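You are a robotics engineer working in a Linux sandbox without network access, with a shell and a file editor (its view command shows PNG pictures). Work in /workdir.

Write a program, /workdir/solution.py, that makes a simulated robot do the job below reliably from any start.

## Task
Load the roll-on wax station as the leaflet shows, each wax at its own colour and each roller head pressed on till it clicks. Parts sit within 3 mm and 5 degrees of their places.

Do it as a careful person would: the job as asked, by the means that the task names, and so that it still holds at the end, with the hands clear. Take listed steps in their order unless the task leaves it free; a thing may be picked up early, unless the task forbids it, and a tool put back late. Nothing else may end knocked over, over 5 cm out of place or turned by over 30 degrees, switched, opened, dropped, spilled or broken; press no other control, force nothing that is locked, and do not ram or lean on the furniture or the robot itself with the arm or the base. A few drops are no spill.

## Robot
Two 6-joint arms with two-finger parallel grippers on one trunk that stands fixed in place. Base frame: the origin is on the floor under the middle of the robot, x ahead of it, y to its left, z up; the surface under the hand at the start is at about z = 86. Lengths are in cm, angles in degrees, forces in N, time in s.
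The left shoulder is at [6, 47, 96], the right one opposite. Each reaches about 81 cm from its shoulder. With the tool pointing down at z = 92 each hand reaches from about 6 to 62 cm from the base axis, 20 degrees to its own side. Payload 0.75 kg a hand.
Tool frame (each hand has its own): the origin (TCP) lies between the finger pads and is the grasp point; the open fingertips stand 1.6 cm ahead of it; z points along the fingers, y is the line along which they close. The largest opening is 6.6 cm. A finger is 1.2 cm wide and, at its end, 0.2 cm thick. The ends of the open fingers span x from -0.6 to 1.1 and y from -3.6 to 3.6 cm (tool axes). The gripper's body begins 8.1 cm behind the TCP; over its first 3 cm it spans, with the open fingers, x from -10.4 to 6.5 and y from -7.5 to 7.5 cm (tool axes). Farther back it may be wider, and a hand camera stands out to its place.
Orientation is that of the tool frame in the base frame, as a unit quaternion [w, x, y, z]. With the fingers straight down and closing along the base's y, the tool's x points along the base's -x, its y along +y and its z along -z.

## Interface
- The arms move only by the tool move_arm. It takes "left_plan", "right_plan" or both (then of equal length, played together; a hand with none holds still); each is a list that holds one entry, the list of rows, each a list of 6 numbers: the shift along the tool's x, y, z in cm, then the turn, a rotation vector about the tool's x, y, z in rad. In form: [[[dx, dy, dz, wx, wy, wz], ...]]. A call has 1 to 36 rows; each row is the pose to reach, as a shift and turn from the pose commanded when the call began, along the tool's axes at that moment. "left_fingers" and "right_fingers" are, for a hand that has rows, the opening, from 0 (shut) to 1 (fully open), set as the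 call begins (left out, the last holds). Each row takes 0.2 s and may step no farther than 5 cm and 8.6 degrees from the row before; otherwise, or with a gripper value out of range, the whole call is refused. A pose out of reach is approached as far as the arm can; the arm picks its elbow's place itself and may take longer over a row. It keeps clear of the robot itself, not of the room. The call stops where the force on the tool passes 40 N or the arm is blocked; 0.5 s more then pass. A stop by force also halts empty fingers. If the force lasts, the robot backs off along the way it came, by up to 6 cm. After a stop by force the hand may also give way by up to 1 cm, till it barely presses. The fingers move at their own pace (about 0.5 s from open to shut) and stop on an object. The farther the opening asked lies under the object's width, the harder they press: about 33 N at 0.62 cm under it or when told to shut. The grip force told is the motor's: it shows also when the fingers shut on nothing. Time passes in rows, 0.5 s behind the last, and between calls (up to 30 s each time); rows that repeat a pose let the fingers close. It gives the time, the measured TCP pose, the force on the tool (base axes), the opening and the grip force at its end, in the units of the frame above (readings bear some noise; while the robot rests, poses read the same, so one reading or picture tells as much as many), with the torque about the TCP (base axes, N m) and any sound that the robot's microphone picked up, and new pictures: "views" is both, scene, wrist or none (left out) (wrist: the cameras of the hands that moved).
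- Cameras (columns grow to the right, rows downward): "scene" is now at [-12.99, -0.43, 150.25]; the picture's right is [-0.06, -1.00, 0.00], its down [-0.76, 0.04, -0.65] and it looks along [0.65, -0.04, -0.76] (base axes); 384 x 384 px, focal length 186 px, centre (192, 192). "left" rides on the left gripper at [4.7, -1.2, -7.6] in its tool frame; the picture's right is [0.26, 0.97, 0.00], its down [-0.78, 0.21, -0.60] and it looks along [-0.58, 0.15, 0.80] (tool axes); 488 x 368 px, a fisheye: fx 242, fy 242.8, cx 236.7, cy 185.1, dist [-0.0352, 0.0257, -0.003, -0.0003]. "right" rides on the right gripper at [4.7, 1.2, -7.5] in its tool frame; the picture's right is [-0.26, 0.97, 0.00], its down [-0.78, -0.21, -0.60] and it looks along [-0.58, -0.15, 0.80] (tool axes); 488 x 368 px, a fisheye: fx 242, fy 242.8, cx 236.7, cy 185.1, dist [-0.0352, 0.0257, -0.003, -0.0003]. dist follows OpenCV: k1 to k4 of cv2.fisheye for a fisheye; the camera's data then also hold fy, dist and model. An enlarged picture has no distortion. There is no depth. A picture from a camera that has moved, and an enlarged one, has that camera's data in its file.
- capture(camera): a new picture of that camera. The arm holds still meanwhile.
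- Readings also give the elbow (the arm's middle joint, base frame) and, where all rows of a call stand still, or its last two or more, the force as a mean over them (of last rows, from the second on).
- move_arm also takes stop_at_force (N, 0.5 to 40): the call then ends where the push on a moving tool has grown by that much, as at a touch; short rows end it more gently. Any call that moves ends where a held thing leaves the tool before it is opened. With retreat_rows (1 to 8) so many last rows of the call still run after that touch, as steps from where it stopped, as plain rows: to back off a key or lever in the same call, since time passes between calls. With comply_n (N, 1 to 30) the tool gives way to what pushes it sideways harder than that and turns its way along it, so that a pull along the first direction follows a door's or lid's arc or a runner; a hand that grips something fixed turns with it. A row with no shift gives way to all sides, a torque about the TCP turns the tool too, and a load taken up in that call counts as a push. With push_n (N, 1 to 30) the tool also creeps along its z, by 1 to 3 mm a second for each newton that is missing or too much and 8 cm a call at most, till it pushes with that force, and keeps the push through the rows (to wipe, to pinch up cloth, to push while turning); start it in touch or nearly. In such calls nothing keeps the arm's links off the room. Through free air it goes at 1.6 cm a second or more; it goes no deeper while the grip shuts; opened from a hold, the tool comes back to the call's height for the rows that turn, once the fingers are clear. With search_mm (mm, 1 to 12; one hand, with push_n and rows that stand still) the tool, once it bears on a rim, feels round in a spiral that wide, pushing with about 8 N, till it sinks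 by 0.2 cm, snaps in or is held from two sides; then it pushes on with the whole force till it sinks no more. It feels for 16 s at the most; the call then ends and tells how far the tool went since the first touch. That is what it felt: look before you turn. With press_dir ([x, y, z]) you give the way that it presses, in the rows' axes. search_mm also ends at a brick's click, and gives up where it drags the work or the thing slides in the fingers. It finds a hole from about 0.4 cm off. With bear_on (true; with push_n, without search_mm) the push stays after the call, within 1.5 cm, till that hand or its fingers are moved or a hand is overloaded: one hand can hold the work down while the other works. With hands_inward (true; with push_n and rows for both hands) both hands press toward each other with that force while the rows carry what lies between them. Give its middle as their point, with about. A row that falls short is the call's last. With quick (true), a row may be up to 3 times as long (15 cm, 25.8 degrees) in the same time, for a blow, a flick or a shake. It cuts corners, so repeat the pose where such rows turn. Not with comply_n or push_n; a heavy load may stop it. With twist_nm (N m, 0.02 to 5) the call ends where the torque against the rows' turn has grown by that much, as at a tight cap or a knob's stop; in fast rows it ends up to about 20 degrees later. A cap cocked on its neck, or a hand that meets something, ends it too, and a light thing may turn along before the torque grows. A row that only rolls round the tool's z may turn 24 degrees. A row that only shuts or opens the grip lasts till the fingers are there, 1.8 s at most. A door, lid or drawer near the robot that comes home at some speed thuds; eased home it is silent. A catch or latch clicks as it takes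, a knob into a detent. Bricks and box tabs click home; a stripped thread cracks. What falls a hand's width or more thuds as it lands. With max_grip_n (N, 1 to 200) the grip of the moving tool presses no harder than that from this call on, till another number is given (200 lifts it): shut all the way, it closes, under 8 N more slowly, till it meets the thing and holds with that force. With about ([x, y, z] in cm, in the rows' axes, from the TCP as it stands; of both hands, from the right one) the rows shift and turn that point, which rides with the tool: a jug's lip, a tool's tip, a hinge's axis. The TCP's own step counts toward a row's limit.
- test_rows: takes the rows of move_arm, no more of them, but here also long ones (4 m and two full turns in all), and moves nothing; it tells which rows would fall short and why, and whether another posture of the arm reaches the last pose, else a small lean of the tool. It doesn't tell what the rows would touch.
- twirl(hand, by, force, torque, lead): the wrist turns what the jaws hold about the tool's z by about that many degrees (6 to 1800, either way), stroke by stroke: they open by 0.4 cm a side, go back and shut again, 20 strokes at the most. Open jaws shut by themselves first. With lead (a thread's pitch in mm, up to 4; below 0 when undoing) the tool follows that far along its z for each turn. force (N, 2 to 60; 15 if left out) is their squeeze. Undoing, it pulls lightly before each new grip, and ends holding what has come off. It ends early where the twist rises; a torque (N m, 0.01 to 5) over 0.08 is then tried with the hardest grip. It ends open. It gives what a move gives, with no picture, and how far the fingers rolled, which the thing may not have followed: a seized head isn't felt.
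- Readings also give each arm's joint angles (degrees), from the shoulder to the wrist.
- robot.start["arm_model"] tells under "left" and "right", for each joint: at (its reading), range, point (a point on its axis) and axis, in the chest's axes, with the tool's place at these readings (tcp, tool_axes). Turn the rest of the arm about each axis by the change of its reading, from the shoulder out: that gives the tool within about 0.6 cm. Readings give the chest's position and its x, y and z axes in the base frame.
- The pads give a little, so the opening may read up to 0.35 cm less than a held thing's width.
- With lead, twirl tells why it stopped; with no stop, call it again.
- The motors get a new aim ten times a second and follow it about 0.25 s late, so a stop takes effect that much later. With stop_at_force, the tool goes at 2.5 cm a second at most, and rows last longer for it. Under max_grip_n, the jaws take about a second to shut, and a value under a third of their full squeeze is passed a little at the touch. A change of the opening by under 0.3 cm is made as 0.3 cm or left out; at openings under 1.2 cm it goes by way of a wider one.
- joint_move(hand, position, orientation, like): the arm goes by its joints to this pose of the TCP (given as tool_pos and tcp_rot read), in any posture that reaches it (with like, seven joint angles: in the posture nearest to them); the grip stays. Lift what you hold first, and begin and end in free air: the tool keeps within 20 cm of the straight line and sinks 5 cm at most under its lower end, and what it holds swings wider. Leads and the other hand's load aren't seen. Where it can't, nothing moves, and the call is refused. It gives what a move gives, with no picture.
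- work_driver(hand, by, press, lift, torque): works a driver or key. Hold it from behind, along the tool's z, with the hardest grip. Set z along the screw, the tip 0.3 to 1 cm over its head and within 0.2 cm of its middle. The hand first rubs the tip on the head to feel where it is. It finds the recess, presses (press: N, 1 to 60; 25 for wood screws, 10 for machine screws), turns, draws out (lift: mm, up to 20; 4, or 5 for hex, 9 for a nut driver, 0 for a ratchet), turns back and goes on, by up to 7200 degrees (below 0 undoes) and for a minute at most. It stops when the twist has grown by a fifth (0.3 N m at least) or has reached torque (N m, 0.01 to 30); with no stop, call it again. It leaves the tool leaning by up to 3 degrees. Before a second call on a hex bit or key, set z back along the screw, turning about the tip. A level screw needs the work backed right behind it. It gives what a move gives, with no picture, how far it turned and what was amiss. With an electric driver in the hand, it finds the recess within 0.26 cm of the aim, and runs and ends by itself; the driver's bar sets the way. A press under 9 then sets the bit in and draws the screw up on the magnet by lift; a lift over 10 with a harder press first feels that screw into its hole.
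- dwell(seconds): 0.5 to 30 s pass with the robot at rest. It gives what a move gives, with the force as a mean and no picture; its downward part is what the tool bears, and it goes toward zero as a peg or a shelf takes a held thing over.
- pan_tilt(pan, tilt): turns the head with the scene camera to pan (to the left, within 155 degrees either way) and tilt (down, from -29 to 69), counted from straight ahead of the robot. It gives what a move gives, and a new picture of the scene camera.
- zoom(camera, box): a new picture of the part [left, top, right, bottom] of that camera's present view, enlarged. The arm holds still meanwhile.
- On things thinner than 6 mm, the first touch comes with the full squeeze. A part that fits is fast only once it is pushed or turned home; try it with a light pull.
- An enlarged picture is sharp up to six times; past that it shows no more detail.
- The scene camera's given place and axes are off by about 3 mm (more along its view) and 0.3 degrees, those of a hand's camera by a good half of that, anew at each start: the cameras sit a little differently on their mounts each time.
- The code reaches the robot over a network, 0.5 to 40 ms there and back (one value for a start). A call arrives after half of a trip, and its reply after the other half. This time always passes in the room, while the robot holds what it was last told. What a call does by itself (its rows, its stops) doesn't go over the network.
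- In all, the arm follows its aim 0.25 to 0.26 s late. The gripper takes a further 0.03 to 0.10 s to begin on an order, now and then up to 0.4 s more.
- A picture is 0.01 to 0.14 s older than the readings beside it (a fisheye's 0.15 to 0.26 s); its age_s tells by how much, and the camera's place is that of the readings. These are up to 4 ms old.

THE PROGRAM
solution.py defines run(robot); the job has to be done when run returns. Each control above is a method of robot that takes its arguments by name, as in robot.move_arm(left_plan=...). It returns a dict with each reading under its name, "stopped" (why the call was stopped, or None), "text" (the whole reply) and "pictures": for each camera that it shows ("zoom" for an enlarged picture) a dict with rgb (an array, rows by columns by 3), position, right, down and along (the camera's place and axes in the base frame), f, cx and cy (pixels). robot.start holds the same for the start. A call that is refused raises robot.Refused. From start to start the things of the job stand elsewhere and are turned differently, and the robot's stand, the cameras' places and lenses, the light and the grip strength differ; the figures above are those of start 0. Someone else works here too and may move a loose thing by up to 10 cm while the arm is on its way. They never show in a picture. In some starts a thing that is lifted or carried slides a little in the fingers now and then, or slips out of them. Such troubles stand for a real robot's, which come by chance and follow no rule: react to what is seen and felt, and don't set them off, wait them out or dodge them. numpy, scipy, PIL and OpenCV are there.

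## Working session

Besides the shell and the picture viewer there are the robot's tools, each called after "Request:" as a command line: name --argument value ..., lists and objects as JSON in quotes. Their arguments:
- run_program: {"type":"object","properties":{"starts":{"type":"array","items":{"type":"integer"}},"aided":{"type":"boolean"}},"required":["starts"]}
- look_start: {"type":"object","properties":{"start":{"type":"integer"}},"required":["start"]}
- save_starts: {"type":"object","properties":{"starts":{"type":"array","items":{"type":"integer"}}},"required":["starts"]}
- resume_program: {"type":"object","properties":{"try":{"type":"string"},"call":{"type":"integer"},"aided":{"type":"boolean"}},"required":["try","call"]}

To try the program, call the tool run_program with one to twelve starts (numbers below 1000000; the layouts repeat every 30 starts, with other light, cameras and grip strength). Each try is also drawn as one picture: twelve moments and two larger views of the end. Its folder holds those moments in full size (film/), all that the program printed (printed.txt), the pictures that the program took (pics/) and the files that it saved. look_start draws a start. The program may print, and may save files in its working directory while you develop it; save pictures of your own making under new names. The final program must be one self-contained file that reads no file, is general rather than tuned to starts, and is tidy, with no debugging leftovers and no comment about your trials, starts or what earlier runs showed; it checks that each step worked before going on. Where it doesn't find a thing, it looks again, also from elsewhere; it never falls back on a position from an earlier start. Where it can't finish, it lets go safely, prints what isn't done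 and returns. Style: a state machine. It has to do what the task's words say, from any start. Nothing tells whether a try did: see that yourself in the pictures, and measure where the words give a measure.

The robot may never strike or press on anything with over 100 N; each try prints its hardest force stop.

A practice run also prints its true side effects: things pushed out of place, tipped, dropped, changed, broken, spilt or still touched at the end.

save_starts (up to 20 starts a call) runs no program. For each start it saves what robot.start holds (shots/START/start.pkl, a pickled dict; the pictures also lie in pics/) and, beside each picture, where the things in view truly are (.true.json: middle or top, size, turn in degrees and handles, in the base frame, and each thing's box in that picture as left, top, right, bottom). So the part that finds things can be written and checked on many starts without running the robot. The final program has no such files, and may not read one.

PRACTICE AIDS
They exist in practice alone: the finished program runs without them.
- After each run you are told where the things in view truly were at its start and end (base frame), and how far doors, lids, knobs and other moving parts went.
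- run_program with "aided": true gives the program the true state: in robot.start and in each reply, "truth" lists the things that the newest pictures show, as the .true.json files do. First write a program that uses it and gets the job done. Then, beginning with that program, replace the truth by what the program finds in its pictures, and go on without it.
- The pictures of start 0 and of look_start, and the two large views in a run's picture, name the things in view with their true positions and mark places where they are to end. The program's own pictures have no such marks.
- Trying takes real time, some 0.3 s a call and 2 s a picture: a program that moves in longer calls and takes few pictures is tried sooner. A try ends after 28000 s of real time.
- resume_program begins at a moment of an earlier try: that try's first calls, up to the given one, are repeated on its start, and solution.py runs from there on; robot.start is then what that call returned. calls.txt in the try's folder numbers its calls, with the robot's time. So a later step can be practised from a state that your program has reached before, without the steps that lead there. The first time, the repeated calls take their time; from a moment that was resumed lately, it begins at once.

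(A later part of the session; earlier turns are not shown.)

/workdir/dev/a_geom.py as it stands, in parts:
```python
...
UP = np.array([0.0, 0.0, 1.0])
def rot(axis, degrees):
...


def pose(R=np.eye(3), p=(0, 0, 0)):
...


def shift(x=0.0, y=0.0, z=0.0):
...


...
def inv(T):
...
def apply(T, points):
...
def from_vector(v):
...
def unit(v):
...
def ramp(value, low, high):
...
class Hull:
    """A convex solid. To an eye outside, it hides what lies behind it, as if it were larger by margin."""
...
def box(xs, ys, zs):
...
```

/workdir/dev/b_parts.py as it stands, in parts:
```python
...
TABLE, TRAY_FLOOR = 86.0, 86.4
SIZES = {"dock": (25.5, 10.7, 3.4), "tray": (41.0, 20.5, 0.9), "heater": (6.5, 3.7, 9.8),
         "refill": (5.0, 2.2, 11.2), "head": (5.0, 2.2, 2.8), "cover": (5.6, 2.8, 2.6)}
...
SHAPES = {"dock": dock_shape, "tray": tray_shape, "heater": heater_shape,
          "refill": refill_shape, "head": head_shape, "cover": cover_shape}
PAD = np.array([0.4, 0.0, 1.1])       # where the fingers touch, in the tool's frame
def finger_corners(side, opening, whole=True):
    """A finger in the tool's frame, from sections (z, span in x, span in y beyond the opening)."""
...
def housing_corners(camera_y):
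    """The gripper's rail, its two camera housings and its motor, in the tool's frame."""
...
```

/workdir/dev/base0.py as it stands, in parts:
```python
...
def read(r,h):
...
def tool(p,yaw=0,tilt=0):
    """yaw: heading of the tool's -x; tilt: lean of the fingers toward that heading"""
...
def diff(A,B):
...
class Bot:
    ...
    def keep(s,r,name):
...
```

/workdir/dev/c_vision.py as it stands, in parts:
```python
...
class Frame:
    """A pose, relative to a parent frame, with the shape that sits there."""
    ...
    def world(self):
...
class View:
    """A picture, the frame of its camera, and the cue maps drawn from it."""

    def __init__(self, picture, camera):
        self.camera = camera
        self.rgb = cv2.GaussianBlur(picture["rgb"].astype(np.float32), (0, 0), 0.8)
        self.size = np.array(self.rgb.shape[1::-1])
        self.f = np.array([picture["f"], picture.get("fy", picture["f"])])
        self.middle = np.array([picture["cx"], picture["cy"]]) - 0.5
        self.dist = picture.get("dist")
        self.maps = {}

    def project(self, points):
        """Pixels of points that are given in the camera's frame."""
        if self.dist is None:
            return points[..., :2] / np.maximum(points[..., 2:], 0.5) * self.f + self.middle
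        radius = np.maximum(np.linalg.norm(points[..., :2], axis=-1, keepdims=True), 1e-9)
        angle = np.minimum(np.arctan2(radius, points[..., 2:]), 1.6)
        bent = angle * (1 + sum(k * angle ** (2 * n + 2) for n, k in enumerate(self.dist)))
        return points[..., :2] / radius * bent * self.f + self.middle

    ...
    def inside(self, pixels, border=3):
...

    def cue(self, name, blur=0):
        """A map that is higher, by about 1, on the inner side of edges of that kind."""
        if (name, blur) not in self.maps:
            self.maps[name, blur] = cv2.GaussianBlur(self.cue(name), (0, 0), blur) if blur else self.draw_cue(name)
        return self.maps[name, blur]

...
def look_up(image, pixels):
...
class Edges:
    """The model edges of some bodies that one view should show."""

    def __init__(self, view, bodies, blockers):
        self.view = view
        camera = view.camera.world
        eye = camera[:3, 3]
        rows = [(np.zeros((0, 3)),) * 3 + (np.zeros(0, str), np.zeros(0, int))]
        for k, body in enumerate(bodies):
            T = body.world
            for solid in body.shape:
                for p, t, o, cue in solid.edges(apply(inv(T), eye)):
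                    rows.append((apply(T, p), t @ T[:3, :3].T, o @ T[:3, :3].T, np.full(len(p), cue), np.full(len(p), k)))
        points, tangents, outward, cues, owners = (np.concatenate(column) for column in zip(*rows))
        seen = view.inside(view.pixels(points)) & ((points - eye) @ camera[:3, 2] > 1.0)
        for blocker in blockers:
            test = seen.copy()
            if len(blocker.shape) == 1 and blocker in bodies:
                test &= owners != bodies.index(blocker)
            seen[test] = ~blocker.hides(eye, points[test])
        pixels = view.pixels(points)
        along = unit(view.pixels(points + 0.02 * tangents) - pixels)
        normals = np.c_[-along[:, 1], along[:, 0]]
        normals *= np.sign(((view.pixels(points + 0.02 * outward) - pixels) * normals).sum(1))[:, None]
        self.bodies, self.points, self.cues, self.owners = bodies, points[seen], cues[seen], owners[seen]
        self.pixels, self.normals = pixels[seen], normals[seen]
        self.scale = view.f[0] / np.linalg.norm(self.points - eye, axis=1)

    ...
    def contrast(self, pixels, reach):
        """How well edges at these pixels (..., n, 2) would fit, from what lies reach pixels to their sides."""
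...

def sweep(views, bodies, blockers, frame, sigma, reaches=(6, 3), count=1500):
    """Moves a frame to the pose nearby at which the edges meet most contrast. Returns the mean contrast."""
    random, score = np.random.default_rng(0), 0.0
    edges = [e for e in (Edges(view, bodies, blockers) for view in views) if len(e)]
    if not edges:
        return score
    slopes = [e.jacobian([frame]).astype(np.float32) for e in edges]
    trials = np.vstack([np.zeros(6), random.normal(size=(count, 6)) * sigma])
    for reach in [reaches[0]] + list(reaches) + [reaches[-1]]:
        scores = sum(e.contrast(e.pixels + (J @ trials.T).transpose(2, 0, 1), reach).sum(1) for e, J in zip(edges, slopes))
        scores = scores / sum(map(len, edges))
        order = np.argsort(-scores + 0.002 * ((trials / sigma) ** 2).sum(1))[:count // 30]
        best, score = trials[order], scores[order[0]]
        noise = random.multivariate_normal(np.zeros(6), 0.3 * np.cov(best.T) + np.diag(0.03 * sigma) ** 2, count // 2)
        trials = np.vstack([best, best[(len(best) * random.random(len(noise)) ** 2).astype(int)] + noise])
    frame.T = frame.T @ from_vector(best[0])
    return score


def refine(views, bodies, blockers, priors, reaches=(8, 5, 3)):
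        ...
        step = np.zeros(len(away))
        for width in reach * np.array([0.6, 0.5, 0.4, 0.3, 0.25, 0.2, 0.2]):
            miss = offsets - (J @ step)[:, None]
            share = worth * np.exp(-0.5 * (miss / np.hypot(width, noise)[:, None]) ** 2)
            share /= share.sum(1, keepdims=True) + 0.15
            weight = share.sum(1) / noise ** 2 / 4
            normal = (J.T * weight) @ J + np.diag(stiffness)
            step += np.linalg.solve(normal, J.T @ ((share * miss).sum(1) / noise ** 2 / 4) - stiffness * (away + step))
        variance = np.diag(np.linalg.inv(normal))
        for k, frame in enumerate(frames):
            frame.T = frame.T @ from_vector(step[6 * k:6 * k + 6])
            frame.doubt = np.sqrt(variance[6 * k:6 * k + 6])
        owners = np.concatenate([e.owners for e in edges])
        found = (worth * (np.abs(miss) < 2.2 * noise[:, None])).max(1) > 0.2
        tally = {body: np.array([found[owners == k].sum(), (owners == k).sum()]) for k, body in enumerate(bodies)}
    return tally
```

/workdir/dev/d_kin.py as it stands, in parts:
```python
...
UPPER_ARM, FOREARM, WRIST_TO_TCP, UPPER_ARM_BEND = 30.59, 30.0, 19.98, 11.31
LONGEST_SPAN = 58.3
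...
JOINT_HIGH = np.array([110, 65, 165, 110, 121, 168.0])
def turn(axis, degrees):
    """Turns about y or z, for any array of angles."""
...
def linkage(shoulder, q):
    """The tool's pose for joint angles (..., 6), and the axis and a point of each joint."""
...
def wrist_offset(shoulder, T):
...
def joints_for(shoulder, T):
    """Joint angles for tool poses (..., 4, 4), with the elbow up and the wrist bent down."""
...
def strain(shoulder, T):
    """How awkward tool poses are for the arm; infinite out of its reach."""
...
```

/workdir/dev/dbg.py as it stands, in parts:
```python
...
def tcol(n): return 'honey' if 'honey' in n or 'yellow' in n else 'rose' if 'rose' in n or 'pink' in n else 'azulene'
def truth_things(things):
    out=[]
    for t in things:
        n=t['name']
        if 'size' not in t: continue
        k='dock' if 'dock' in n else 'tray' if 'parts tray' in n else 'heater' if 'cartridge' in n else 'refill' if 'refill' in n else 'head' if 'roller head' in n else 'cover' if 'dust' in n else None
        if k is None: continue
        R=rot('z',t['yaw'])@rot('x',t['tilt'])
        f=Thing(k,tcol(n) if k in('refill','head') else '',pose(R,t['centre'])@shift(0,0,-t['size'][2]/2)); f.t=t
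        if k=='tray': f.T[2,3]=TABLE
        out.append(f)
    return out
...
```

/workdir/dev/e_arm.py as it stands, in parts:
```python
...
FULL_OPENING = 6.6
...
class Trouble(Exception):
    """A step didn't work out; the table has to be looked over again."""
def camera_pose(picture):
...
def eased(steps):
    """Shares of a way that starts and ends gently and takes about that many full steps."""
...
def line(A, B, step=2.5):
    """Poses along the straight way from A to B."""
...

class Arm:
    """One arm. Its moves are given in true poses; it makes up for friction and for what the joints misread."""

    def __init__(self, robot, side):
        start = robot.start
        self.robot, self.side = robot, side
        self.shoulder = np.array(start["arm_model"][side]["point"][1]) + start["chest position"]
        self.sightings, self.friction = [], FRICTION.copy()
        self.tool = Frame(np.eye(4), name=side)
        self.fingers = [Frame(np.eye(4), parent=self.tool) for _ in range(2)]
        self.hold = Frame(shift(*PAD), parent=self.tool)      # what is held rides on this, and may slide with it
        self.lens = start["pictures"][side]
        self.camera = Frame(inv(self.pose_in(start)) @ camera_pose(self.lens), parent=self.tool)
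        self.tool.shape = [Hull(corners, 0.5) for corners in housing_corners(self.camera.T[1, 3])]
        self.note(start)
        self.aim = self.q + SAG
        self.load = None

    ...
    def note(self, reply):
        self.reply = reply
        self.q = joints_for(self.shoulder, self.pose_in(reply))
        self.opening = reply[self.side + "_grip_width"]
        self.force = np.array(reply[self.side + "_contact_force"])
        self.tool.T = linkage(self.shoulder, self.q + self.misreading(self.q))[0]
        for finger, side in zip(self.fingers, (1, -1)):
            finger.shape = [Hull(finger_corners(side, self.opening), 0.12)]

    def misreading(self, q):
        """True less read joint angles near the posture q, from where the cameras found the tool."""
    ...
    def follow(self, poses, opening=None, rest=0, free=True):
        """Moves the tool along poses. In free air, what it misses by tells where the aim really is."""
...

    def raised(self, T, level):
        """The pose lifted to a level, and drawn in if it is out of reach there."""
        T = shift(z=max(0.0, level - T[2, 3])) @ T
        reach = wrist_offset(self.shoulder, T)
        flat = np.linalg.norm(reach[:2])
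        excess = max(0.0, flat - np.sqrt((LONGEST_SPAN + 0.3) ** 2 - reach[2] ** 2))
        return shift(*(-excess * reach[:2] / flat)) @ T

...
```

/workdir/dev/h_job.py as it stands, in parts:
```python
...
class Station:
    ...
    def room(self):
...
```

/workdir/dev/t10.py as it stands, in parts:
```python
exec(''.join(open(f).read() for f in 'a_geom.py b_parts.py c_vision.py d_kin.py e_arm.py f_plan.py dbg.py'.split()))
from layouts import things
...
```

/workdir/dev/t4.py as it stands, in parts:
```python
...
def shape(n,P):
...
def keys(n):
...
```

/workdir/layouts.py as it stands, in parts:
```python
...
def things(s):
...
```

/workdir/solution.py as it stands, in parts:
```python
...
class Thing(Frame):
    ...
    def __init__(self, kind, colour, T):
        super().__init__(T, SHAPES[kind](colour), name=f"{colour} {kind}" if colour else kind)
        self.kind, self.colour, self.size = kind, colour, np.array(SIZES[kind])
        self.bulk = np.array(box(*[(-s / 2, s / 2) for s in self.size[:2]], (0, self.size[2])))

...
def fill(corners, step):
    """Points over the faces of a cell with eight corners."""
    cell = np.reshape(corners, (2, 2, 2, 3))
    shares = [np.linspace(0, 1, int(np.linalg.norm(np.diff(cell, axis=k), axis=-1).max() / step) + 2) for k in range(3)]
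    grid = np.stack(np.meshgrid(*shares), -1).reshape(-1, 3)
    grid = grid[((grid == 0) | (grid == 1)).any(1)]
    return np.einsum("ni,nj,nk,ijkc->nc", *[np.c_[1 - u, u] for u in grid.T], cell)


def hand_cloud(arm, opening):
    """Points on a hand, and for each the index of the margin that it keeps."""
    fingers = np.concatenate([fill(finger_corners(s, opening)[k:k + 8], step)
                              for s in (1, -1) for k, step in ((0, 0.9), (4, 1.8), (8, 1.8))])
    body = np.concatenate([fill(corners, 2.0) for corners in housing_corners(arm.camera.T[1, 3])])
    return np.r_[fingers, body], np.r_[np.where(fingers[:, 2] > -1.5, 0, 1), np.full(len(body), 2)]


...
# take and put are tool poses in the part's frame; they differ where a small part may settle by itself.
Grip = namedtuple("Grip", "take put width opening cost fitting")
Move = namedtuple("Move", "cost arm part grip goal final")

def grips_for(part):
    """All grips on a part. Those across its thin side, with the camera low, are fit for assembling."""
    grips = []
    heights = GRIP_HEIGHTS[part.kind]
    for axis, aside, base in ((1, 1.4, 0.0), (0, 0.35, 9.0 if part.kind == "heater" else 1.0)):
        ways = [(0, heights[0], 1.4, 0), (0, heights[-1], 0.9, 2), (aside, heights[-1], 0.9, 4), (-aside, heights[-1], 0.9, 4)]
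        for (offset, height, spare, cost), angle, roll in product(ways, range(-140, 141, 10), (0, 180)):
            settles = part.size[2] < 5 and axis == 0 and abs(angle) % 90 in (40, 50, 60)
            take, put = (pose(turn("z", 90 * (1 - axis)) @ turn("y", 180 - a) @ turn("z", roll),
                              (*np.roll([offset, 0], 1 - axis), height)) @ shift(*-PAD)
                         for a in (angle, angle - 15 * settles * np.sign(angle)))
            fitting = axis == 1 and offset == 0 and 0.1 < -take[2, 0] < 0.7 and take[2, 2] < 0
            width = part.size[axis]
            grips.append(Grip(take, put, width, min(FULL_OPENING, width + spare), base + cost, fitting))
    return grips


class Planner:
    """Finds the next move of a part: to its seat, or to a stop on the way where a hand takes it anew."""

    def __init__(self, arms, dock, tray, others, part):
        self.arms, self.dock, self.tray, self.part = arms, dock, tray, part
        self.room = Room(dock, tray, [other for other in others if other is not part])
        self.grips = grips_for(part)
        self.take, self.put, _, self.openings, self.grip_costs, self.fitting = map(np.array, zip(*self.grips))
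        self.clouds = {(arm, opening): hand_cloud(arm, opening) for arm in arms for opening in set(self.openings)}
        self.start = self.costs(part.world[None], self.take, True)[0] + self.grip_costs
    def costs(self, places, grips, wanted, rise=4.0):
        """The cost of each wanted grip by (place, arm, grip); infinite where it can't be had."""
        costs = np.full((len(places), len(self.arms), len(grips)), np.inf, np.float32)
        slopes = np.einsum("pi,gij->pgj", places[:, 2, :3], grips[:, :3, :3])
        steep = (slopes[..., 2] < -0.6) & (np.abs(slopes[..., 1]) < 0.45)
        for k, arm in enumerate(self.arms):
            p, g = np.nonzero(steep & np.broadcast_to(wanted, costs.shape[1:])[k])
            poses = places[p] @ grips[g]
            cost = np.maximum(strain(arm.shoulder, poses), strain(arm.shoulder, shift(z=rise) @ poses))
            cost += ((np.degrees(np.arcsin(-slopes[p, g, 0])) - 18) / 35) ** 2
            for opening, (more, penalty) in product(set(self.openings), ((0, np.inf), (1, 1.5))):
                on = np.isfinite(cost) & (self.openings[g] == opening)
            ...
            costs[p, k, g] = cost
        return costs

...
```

```bash
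cd /workdir/dev; mkdir -p old; cp *.py old/; 
python3 - <<'E'
import re
def sub(f,a,b,n=1):
    s=open(f).read(); assert s.count(a)>=1,(f,a); open(f,'w').write(s.replace(a,b,n))
# vision
sub('c_vision.py','''    """A picture, the frame of its camera, and the cue maps drawn from it."""

    def __init__(self, picture, camera):
        self.camera = camera
''','''    """A picture, the frames of its camera and of the robot's parts in the way, and the cue maps drawn from it."""

    def __init__(self, picture, camera, in_the_way=()):
        self.camera, self.in_the_way = camera, in_the_way
''')
sub('c_vision.py','''    def project(self, points):
''','''    def frozen(self):
        """The view, kept as it is when the arms move on."""
        self.in_the_way = [Frame(frame.world, frame.shape) for frame in self.in_the_way]
        if self.camera.parent:
            self.camera = Frame(self.camera.world)
        return self

    def project(self, points):
''')
sub('c_vision.py','''    def cue(self, name, blur=0):
''','''    def unexplained(self, bodies):
        """A map that is 0 on the bodies, apart from broad ones that others may stand on."""
        mask = np.ones(self.rgb.shape[:2], np.float32)
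        for body in bodies:
            for solid in body.shape:
                rings = [np.c_[solid.ring + 0.3 * solid.normals, np.full(len(solid.ring), z)] for z in solid.zs]
                pixels = self.pixels(apply(body.world @ solid.at, np.concatenate(rings)))
                if solid.half.max() < 10 and self.inside(pixels).any():
                    cv2.fillConvexPoly(mask, cv2.convexHull(pixels.round().astype(np.int32)), 0.0)
        return mask

    def cue(self, name, blur=0):
''')
sub('c_vision.py','''    """The model edges of some bodies that one view should show."""

    def __init__(self, view, bodies, blockers):
''','''    """The model edges of some bodies that one view should show; a sketch has a few of them, in the picture or not."""

    def __init__(self, view, bodies, blockers, sketch=False):
''')
sub('c_vision.py','''        seen = view.inside(view.pixels(points)) & ((points - eye) @ camera[:3, 2] > 1.0)
        for blocker in blockers:
''','''        if sketch:
            seen = np.arange(len(points)) % (len(points) // 70 + 1) == 0
        else:
            seen = view.inside(view.pixels(points)) & ((points - eye) @ camera[:3, 2] > 1.0)
        for blocker in blockers if sketch else [*blockers, *view.in_the_way]:
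''')
sub('c_vision.py','''def sweep(views,''','''def scan(views, masks, body, shifts, reach):
    """The mean contrast on a body's edges for each of the shifts, from what lies reach cm to their sides."""
    total, shown = 0.0, 0
    for view, mask in zip(views, masks):
        edges = Edges(view, [body], [body], sketch=True)
        pixels = view.pixels(edges.points + shifts[:, None])
        total += (edges.contrast(pixels, round(reach * edges.scale.mean() + 0.5)) * look_up(mask, pixels)).mean(1)
        shown += view.inside(pixels, 0).mean(1)
    return total / np.maximum(shown, 1)


def sweep(views,''')
sub('c_vision.py','''            frame.doubt = np.sqrt(variance[6 * k:6 * k + 6])
''','')
sub('c_vision.py','''        variance = np.diag(np.linalg.inv(normal))
''','')
# arm
sub('e_arm.py','''        self.hold = Frame(''','''        self.links = [Frame(np.eye(4), [Hull(box((-4.5, 4.5), (-4.5, 4.5), (-4, FOREARM + 3)))]) for _ in range(2)]
        self.hold = Frame(''')
sub('e_arm.py','''        self.tool.T = linkage(self.shoulder, self.q + self.misreading(self.q))[0]
''','''        self.tool.T, _, joints = linkage(self.shoulder, self.q + self.misreading(self.q))
        for link, near, far in zip(self.links, joints[1:], joints[2:]):
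            link.T = pose(Rotation.align_vectors([far - near], [UP])[0].as_matrix(), near)
''')
s=open('e_arm.py').read()
s=s[:s.index('    def raised(')]+'''    def cloud(self, opening=0.0):
        """Points on the hand and its load, with the margins that they keep."""
        cloud = hand_cloud(self, max(self.opening, opening))
        return with_load(cloud, self.load, inv(self.tool.T) @ self.load.world) if self.load else cloud

    def travel(self, room, target, opening=None):
        """Goes toward the target, and stops above it where the room gets narrow."""
        poses = room.route(self, self.cloud(opening or 0.0), self.tool.T, target)
        if poses is None:
            raise Trouble(f"no free way for the {self.side} arm")
        self.follow(poses, opening, rest=1)

    def descend(self, target, step=1.2, **options):
        """Lines up above the target, then comes down to it."""
        height = max(0.0, self.tool.T[2, 3] - target[2, 3])
        way = lifted(self.shoulder, target, self.cloud(), height * np.r_[1, 1 - eased(height / step)])
        self.follow([*line(self.tool.T, way[0], 1.0), *way[1:]], **options)

    def rise(self, height):
        self.follow(lifted(self.shoulder, self.tool.T, self.cloud(), height * eased(height / 1.5)), rest=1)
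'''
s=s.replace('''class Arm:''','''def lifted(shoulder, T, cloud, heights):
    """A tool pose raised by each of the heights. To stay in reach, it leans about the lowest point of the cloud."""
    pivot = np.r_[T[:2, 3], apply(T, cloud[0])[:, 2].min()]
    axis = unit(np.cross(UP, shoulder - pivot))
    leans = np.array([from_vector(np.r_[0, 0, 0, axis * angle]) for angle in np.radians(np.arange(0, 40, 0.5))])
    poses = np.array([shift(z=height) for height in heights])[:, None] @ shift(*pivot) @ leans @ shift(*-pivot) @ T
    too_far = np.linalg.norm(wrist_offset(shoulder, poses), axis=-1) > LONGEST_SPAN + 0.5
    too_bent = joints_for(shoulder, poses)[..., 4] > JOINT_HIGH[4] + 3
    return poses[np.arange(len(poses)), (too_far | too_bent).argmin(1)]


class Arm:''')
open('e_arm.py','w').write(s)
E
cat > f_plan.py <<'E'


# ---------------------------------------------------------------- things, and the room between them

HALF_TURN = pose(rot("z", 180))
STANCES = {"upright": np.eye(3), "flat": rot("x", 90), "on edge": rot("y", 90), "upside down": rot("x", 180)}


class Thing(Frame):
    """The dock, the tray or a part. A part that is seated rides on what carries it."""

    def __init__(self, kind, colour=""):
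        super().__init__(np.eye(4), SHAPES[kind](colour), name=f"{colour} {kind}".strip())
        self.kind, self.colour, self.size = kind, colour, np.array(SIZES[kind])
        self.bulk = np.array(box(*[(-s / 2, s / 2) for s in self.size[:2]], (0, self.size[2])))
        self.located = False
        self.last_seen = None

    @property
    def corners(self):
        return apply(self.world, self.bulk)

    @property
    def middle(self):
        return self.corners.mean(0)

    @property
    def upright(self):
        return self.world[2, 2] > 0.9

    def resting(self, R):
        """Its pose when turned by R, with its middle over the origin and its lowest point at height 0."""
        corners = self.bulk @ R.T
        return pose(R, -np.r_[corners[:, :2].mean(0), corners[:, 2].min()])

    def own(self, sigma):
        """A spread that is given along the room's axes, along its own."""
        return (sigma.reshape(2, 3) @ np.abs(self.world[:3, :3])).ravel()


def fill(corners, step):
    """Points over the faces of a cell with eight corners."""
    cell = np.reshape(corners, (2, 2, 2, 3))
    shares = [np.linspace(0, 1, int(np.linalg.norm(np.diff(cell, axis=k), axis=-1).max() / step) + 2) for k in range(3)]
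    grid = np.stack(np.meshgrid(*shares), -1).reshape(-1, 3)
    grid = grid[((grid == 0) | (grid == 1)).any(1)]
    return np.einsum("ni,nj,nk,ijkc->nc", *[np.c_[1 - u, u] for u in grid.T], cell)


def hand_cloud(arm, opening):
    """Points on a hand, and for each the index of the margin that it keeps."""
    fingers = np.concatenate([fill(finger_corners(s, opening)[k:k + 8], step)
                              for s in (1, -1) for k, step in ((0, 0.9), (4, 1.8), (8, 1.8))])
    body = np.concatenate([fill(corners, 2.0) for corners in housing_corners(arm.camera.T[1, 3])])
    return np.r_[fingers, body], np.r_[np.where(fingers[:, 2] > -1.5, 0, 1), np.full(len(body), 2)]


def with_load(cloud, part, place_in_hand):
    points = apply(place_in_hand, fill(part.bulk, 1.0))
    return np.r_[cloud[0], points], np.r_[cloud[1], np.ones(len(points), int)]


class Room:
    """Height maps of all that stands on the table, widened and raised by growing margins. The last is for travel."""

    MARGINS = ((0.2, 0.1), (0.55, 0.25), (1.0, 0.8), (1.9, 1.6), (2.4, 3.0))
    CELL, CORNER, CELLS = 0.125, np.array([-10.0, -80.0]), np.array([760, 1360])

    def __init__(self, dock, tray, parts):
        blocks = [thing.corners for thing in [dock] + parts]
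        front, back = tray.corners[:, 0].min(), max(tray.corners[:, 0].max(), dock.corners[:, 0].max())
        blocks.append(box((back + 1.5, 85), (-80, 90), [TABLE + 6]))                          # low things behind the work
        blocks.append(box((back + 12, 85), (-80, 90), [TABLE + 25]))                          # tall things farther back
        blocks.append(box((front - 1, 85), (dock.corners[:, 1].max() + 4, 90), [TABLE + 27]))  # the leaflet
        self.maps = np.empty((len(self.MARGINS), *self.CELLS), np.float32)
        for heights, (wider, higher) in zip(self.maps, self.MARGINS):
            heights[:] = TABLE + higher
            self.draw(heights, tray.corners, wider, higher)
            inner = tray.size[:2] / 2 - 0.6 - wider
            self.draw(heights, apply(tray.T, box(*np.outer(inner, (-1, 1)), [TRAY_FLOOR - TABLE])), 0, higher)
            for corners in sorted(map(np.array, blocks), key=lambda c: c[:, 2].max()):
                self.draw(heights, corners, wider, higher)

    def draw(self, heights, corners, wider, higher):
        loop = cv2.convexHull(np.round((corners[:, :2] - self.CORNER) / self.CELL).astype(np.int32)[:, ::-1].copy())
        top = float(corners[:, 2].max() + higher)
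        cv2.fillConvexPoly(heights, loop, top)
        cv2.polylines(heights, [loop], True, top, max(1, round(2 * wider / self.CELL)))

    def height(self, points, margin):
        cells = np.clip(np.round((points[..., :2] - self.CORNER) / self.CELL).astype(int), 0, self.CELLS - 1)
        return self.maps[margin, cells[..., 0], cells[..., 1]]

    def free(self, arm, cloud, poses, more=0):
        """Whether a cloud and the forearm behind it are clear of everything, at each of the tool poses."""
        points, margins = cloud[0], np.minimum(cloud[1] + more, len(self.MARGINS) - 1)
        elbow, wrist = linkage(arm.shoulder, joints_for(arm.shoulder, poses))[2][2:4]
        forearm = np.linspace(elbow, wrist, 12) - 4.5 * UP
        free = (forearm[..., 2] > self.height(forearm, 3)).all(0)
        for k in range(0, len(poses), 500):
            at = points @ np.swapaxes(poses[k:k + 500, :3, :3], 1, 2) + poses[k:k + 500, None, :3, 3]
            free[k:k + 500] &= (at[..., 2] > self.height(at, margins)).all(1)
        return free

    def route(self, arm, cloud, start, target):
        """Tool poses up, across and down toward the target, no higher than is needed. None if there is no way."""
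        heights, wide = np.arange(0, 30, 0.5), len(self.MARGINS)
        legs = [lifted(arm.shoulder, T, cloud, heights) for T in (start, target)]
        tops = []
        for leg, T in zip(legs, (start, target)):
            upright = np.abs(leg[:, :3, :3] - T[:3, :3]).max((1, 2)) < 0.02
            within_reach = np.linalg.norm(wrist_offset(arm.shoulder, leg), axis=-1) < LONGEST_SPAN + 0.6
            tops.append(np.argmin(np.r_[within_reach & (upright | self.free(arm, cloud, leg)), False]) - 1)
        if min(tops) < 0:
            return None
        lows = [apply(T, cloud[0])[:, 2].min() for T in (start, target)]
        for level in np.arange(min(lows), TABLE + 34, 1.0):
            up, down = (min(top, np.searchsorted(heights, level - low)) for top, low in zip(tops, lows))
            qa, qb = joints_for(arm.shoulder, np.array([legs[0][up], legs[1][down]]))
            close = linkage(arm.shoulder, np.linspace(qa, qb, 50))[0]
            if self.free(arm, cloud, close, wide).all():
                break
        else:
            return None
        stop = heights[self.free(arm, cloud, legs[1][:down + 1], wide).argmax()]
        steps = len(close) * max(max(distance / 2.5, angle / 5.5) for distance, angle in map(gap, close[:-1], close[1:]))
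        rise, fall = heights[up], heights[down] - stop
        return [*lifted(arm.shoulder, start, cloud, rise * eased(rise / 1.8)),
                *linkage(arm.shoulder, qa + eased(steps)[:, None] * (qb - qa))[0],
                *lifted(arm.shoulder, target, cloud, stop + fall * (1 - eased(fall / 1.8)))]


# ---------------------------------------------------------------- choosing grips and moves

GRIP_HEIGHTS = {"heater": (7.9, 8.7), "refill": (9.4, 9.8), "head": (0.95,), "cover": (1.3, 1.8)}
STOP_COST = 4.0                                 # of setting a part down on the way

# take and put are tool poses in the part's frame; they differ where a small part may settle by itself.
Grip = namedtuple("Grip", "take put width opening cost fitting")
Move = namedtuple("Move", "cost arm part grip goal final")


def grips_for(part):
    """All grips on a part. Those across its thin side, with the camera low, are fit for assembling."""
    grips = []
    heights = GRIP_HEIGHTS[part.kind]
    for axis, aside, base in ((1, 1.4, 0.0), (0, 0.35, 9.0 if part.kind == "heater" else 1.0)):
        ways = [(0, heights[0], 1.4, 0), (0, heights[-1], 0.9, 2), (aside, heights[-1], 0.9, 4), (-aside, heights[-1], 0.9, 4)]
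        for (offset, height, spare, cost), angle, roll in product(ways, range(-140, 141, 10), (0, 180)):
            settles = part.size[2] < 5 and axis == 0 and abs(angle) % 90 in (40, 50, 60)
            take, put = (pose(turn("z", 90 * (1 - axis)) @ turn("y", 180 - a) @ turn("z", roll),
                              (*np.roll([offset, 0], 1 - axis), height)) @ shift(*-PAD)
                         for a in (angle, angle - 15 * settles * np.sign(angle)))
            fitting = axis == 1 and offset == 0 and 0.1 < -take[2, 0] < 0.7 and take[2, 2] < 0
            width = part.size[axis]
            grips.append(Grip(take, put, width, min(FULL_OPENING, width + spare), base + cost, fitting))
    return grips


class Planner:
    """Finds the next move of a part: to its seat, or to a stop on the way where a hand takes it anew."""

    def __init__(self, scene, part):
        self.scene, self.arms, self.part = scene, scene.arms, part
        self.room = scene.room(without=part)
        self.grips = grips_for(part)
        self.take, self.put, _, self.openings, self.grip_costs, self.fitting = map(np.array, zip(*self.grips))
        self.clouds = {(arm, opening): hand_cloud(arm, opening) for arm in self.arms for opening in set(self.openings)}
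        self.start = self.costs(part.world[None], self.take, True)[0] + self.grip_costs

    def costs(self, places, grips, wanted, rise=4.0):
        """The cost of each wanted grip by (place, arm, grip); infinite where it can't be had."""
        costs = np.full((len(places), len(self.arms), len(grips)), np.inf, np.float32)
        slopes = np.einsum("pi,gij->pgj", places[:, 2, :3], grips[:, :3, :3])
        steep = (slopes[..., 2] < -0.6) & (np.abs(slopes[..., 1]) < 0.45)
        for k, arm in enumerate(self.arms):
            p, g = np.nonzero(steep & np.broadcast_to(wanted, costs.shape[1:])[k])
            poses = places[p] @ grips[g]
            cost = np.maximum(strain(arm.shoulder, poses), strain(arm.shoulder, shift(z=rise) @ poses))
            cost += ((np.degrees(np.arcsin(-slopes[p, g, 0])) - 18) / 35) ** 2
            for opening, (more, penalty) in product(set(self.openings), ((0, np.inf), (1, 1.5))):
                on = np.isfinite(cost) & (self.openings[g] == opening)
                cost[on] += np.where(self.room.free(arm, self.clouds[arm, opening], poses[on], more), 0, penalty)
            costs[p, k, g] = cost
        return costs

    def spots(self):
        """Free places on the tray or the table, in the stances that lead to standing upright, and their costs."""
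        part, tray = self.part, self.scene.tray.corners
        front = tray[:, 0].min()
        centres = np.array(list(product(np.arange(front + 2, tray[:, 0].max(), 1.8),
                                        np.arange(tray[:, 1].min() + 4, self.scene.dock.T[1, 3] + 8, 2.5), [0])))
        away = 0.03 * np.linalg.norm(centres[:, :2] - part.middle[:2], axis=1)
        hidden = self.scene.hidden(centres + (TRAY_FLOOR + part.size[2] - 1) * UP, part)
        axis = "y" if abs(part.world[2, 0]) > 0.7 else "x"
        places, costs = [], []
        for angle, yaw in product([0] if part.upright else [0, 90, -90], range(0, 360, 30)):
            rest = part.resting(rot("z", yaw) @ rot(axis, angle))
            footprints = centres[:, None] + apply(rest, fill(part.bulk, 1.0))
            floors = self.room.height(footprints, 1) - Room.MARGINS[1][1]
            level = (floors.max(1) < TRAY_FLOOR + 0.1) & (np.ptp(floors, axis=1) < 0.1) & (footprints[..., 0].min(1) > front)
            cramped = sum(self.room.height(footprints, margin).max(1) > TABLE + 3 for margin in (2, 3))
            off_tray = (floors[:, 0] < TRAY_FLOOR - 0.1) * (8 if part.kind == "cover" else 2)
            places += [shift(*p) @ rest for p in (centres + floors[:, :1] * UP)[level]]
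            costs += list((1.5 * cramped + off_tray + away + 2 * hidden)[level])
        return np.reshape(places, (-1, 4, 4)), np.array(costs)

    def first_move(self, places, costs, final):
        """The cheapest move from where the part is that has a free way, given what each grip costs from a place on."""
        total = costs + self.start
        for index in np.argsort(total, axis=None)[:30]:
            place, k, g = np.unravel_index(index, total.shape)
            if np.isinf(total[place, k, g]):
                break
            arm, grip = self.arms[k], self.grips[g]
            cloud = with_load(self.clouds[arm, grip.opening], self.part, inv(grip.take))
            if self.room.route(arm, cloud, self.part.world @ grip.take, places[place] @ grip.put) is not None:
                return Move(total[place, k, g], arm, self.part, grip, places[place], final)
        return None

    def to_seat(self, seat, rise, stops=3):
        places = np.array([seat, seat @ HALF_TURN])
        costs = self.costs(places, self.put, self.fitting, rise)
        best = self.first_move(places, costs, True)
        spots = None
        for count in range(1, stops + 1):
            if best and best.cost < (STOP_COST + 3) * count:
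                break
            spots, spot_costs = self.spots() if spots is None else (spots, spot_costs)
            onward = costs.min(0, initial=np.inf) + self.grip_costs
            values = (self.costs(spots, self.take, np.isfinite(onward)) + onward).min((1, 2)) + spot_costs + STOP_COST
            places, values = spots[np.isfinite(values)], values[np.isfinite(values)]
            costs = self.costs(places, self.put, np.isfinite(self.start) | (self.grip_costs <= 1)) + values[:, None, None]
            move = self.first_move(places, costs, False)
            best = move if move and (not best or move.cost < best.cost) else best
        return best

    def aside(self, avoid):
        """A move to a place far from the point to avoid."""
        places, costs = self.spots()
        distance = np.linalg.norm(places[:, :2, 3] - avoid[:2], axis=1)
        costs = np.where(distance > 8, costs + 10 * ramp(-distance, -18, -8), np.inf)
        return self.first_move(places, self.costs(places, self.put, np.isfinite(self.start)) + costs[:, None, None], False)
E
cd /workdir/runs/011_start1; python3 -c "
import cv2
a=cv2.imread('pics/084_zoom.png'); b=cv2.imread('pics/005_zoom.png'); c=cv2.imread('pics/004_zoom.png')
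import numpy as np
cv2.imwrite('/workdir/v/a.png',np.hstack([a,b,c]))"
```

```text
(no output)
```

View /workdir/v/a.png

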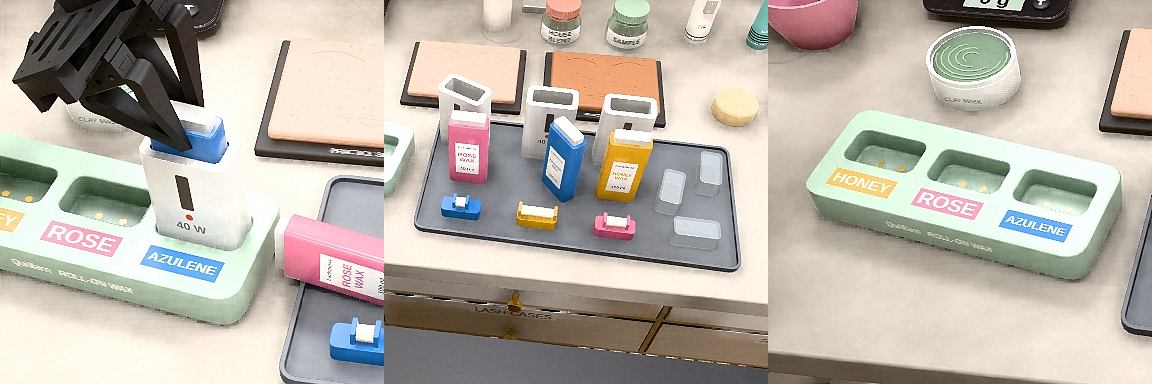

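```bash
cd /workdir/dev; python3 - <<'E'
s=open('dbg.py').read()
s=s.replace("f=Thing(k,tcol(n) if k in('refill','head') else '',pose(R,t['centre'])@shift(0,0,-t['size'][2]/2)); f.t=t","f=Thing(k,tcol(n) if k in('refill','head') else ''); f.T=pose(R,t['centre'])@shift(0,0,-t['size'][2]/2); f.t=t; f.located=True")
open('dbg.py','w').write(s)
E
cat > t10.py <<'E'
exec(''.join(open(f).read() for f in 'a_geom.py b_parts.py c_vision.py d_kin.py e_arm.py f_plan.py dbg.py'.split()))
from layouts import things
B=truth_things(things(1)); dock=[b for b in B if b.kind=='dock'][0]
def load(n):
    j=json.load(open(f'/workdir/runs/011_start1/pics/{n}_zoom.json')); j['rgb']=cv2.imread(f'/workdir/runs/011_start1/pics/{n}_zoom.png')[...,::-1]
    T=camera_pose(j); T[:3,3]+=[-.56,-.15,.12]; T[:3,:3]=Rotation.from_rotvec(np.radians([.18,-.3,-.01])).as_matrix()@T[:3,:3]
    if 'f' not in j: print(j.keys())
    return View(j,Frame(T))
def face(v,T,y,w,h):
    xs,zs=np.meshgrid(np.arange(-w,w,.025),np.arange(h,0,-.025))
    p=v.pixels(apply(T,np.stack([xs,0*xs+y,zs],-1))); im=look_up(v.rgb,p)[...,::-1].astype(np.uint8).copy()
    for z in range(int(h)+1): cv2.line(im,(0,int((h-z)*40)),(20,int((h-z)*40)),(0,0,255)); cv2.putText(im,str(z),(22,int((h-z)*40)+4),0,.4,(0,0,255))
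    for x in range(-3,4): cv2.line(im,(int((x+w)*40),0),(int((x+w)*40),20),(0,0,255))
    return im
ro=[b for b in B if b.name=='rose refill'][0]
cv2.imwrite('/workdir/v/a.png',np.hstack([face(load('084'),dock.T@shift(8,1,1.42),-1.85,3.5,12),face(load('012'),ro.T,-1.09,3.5,12)]))
E
python3 t10.py
```

```text
(no output)
```

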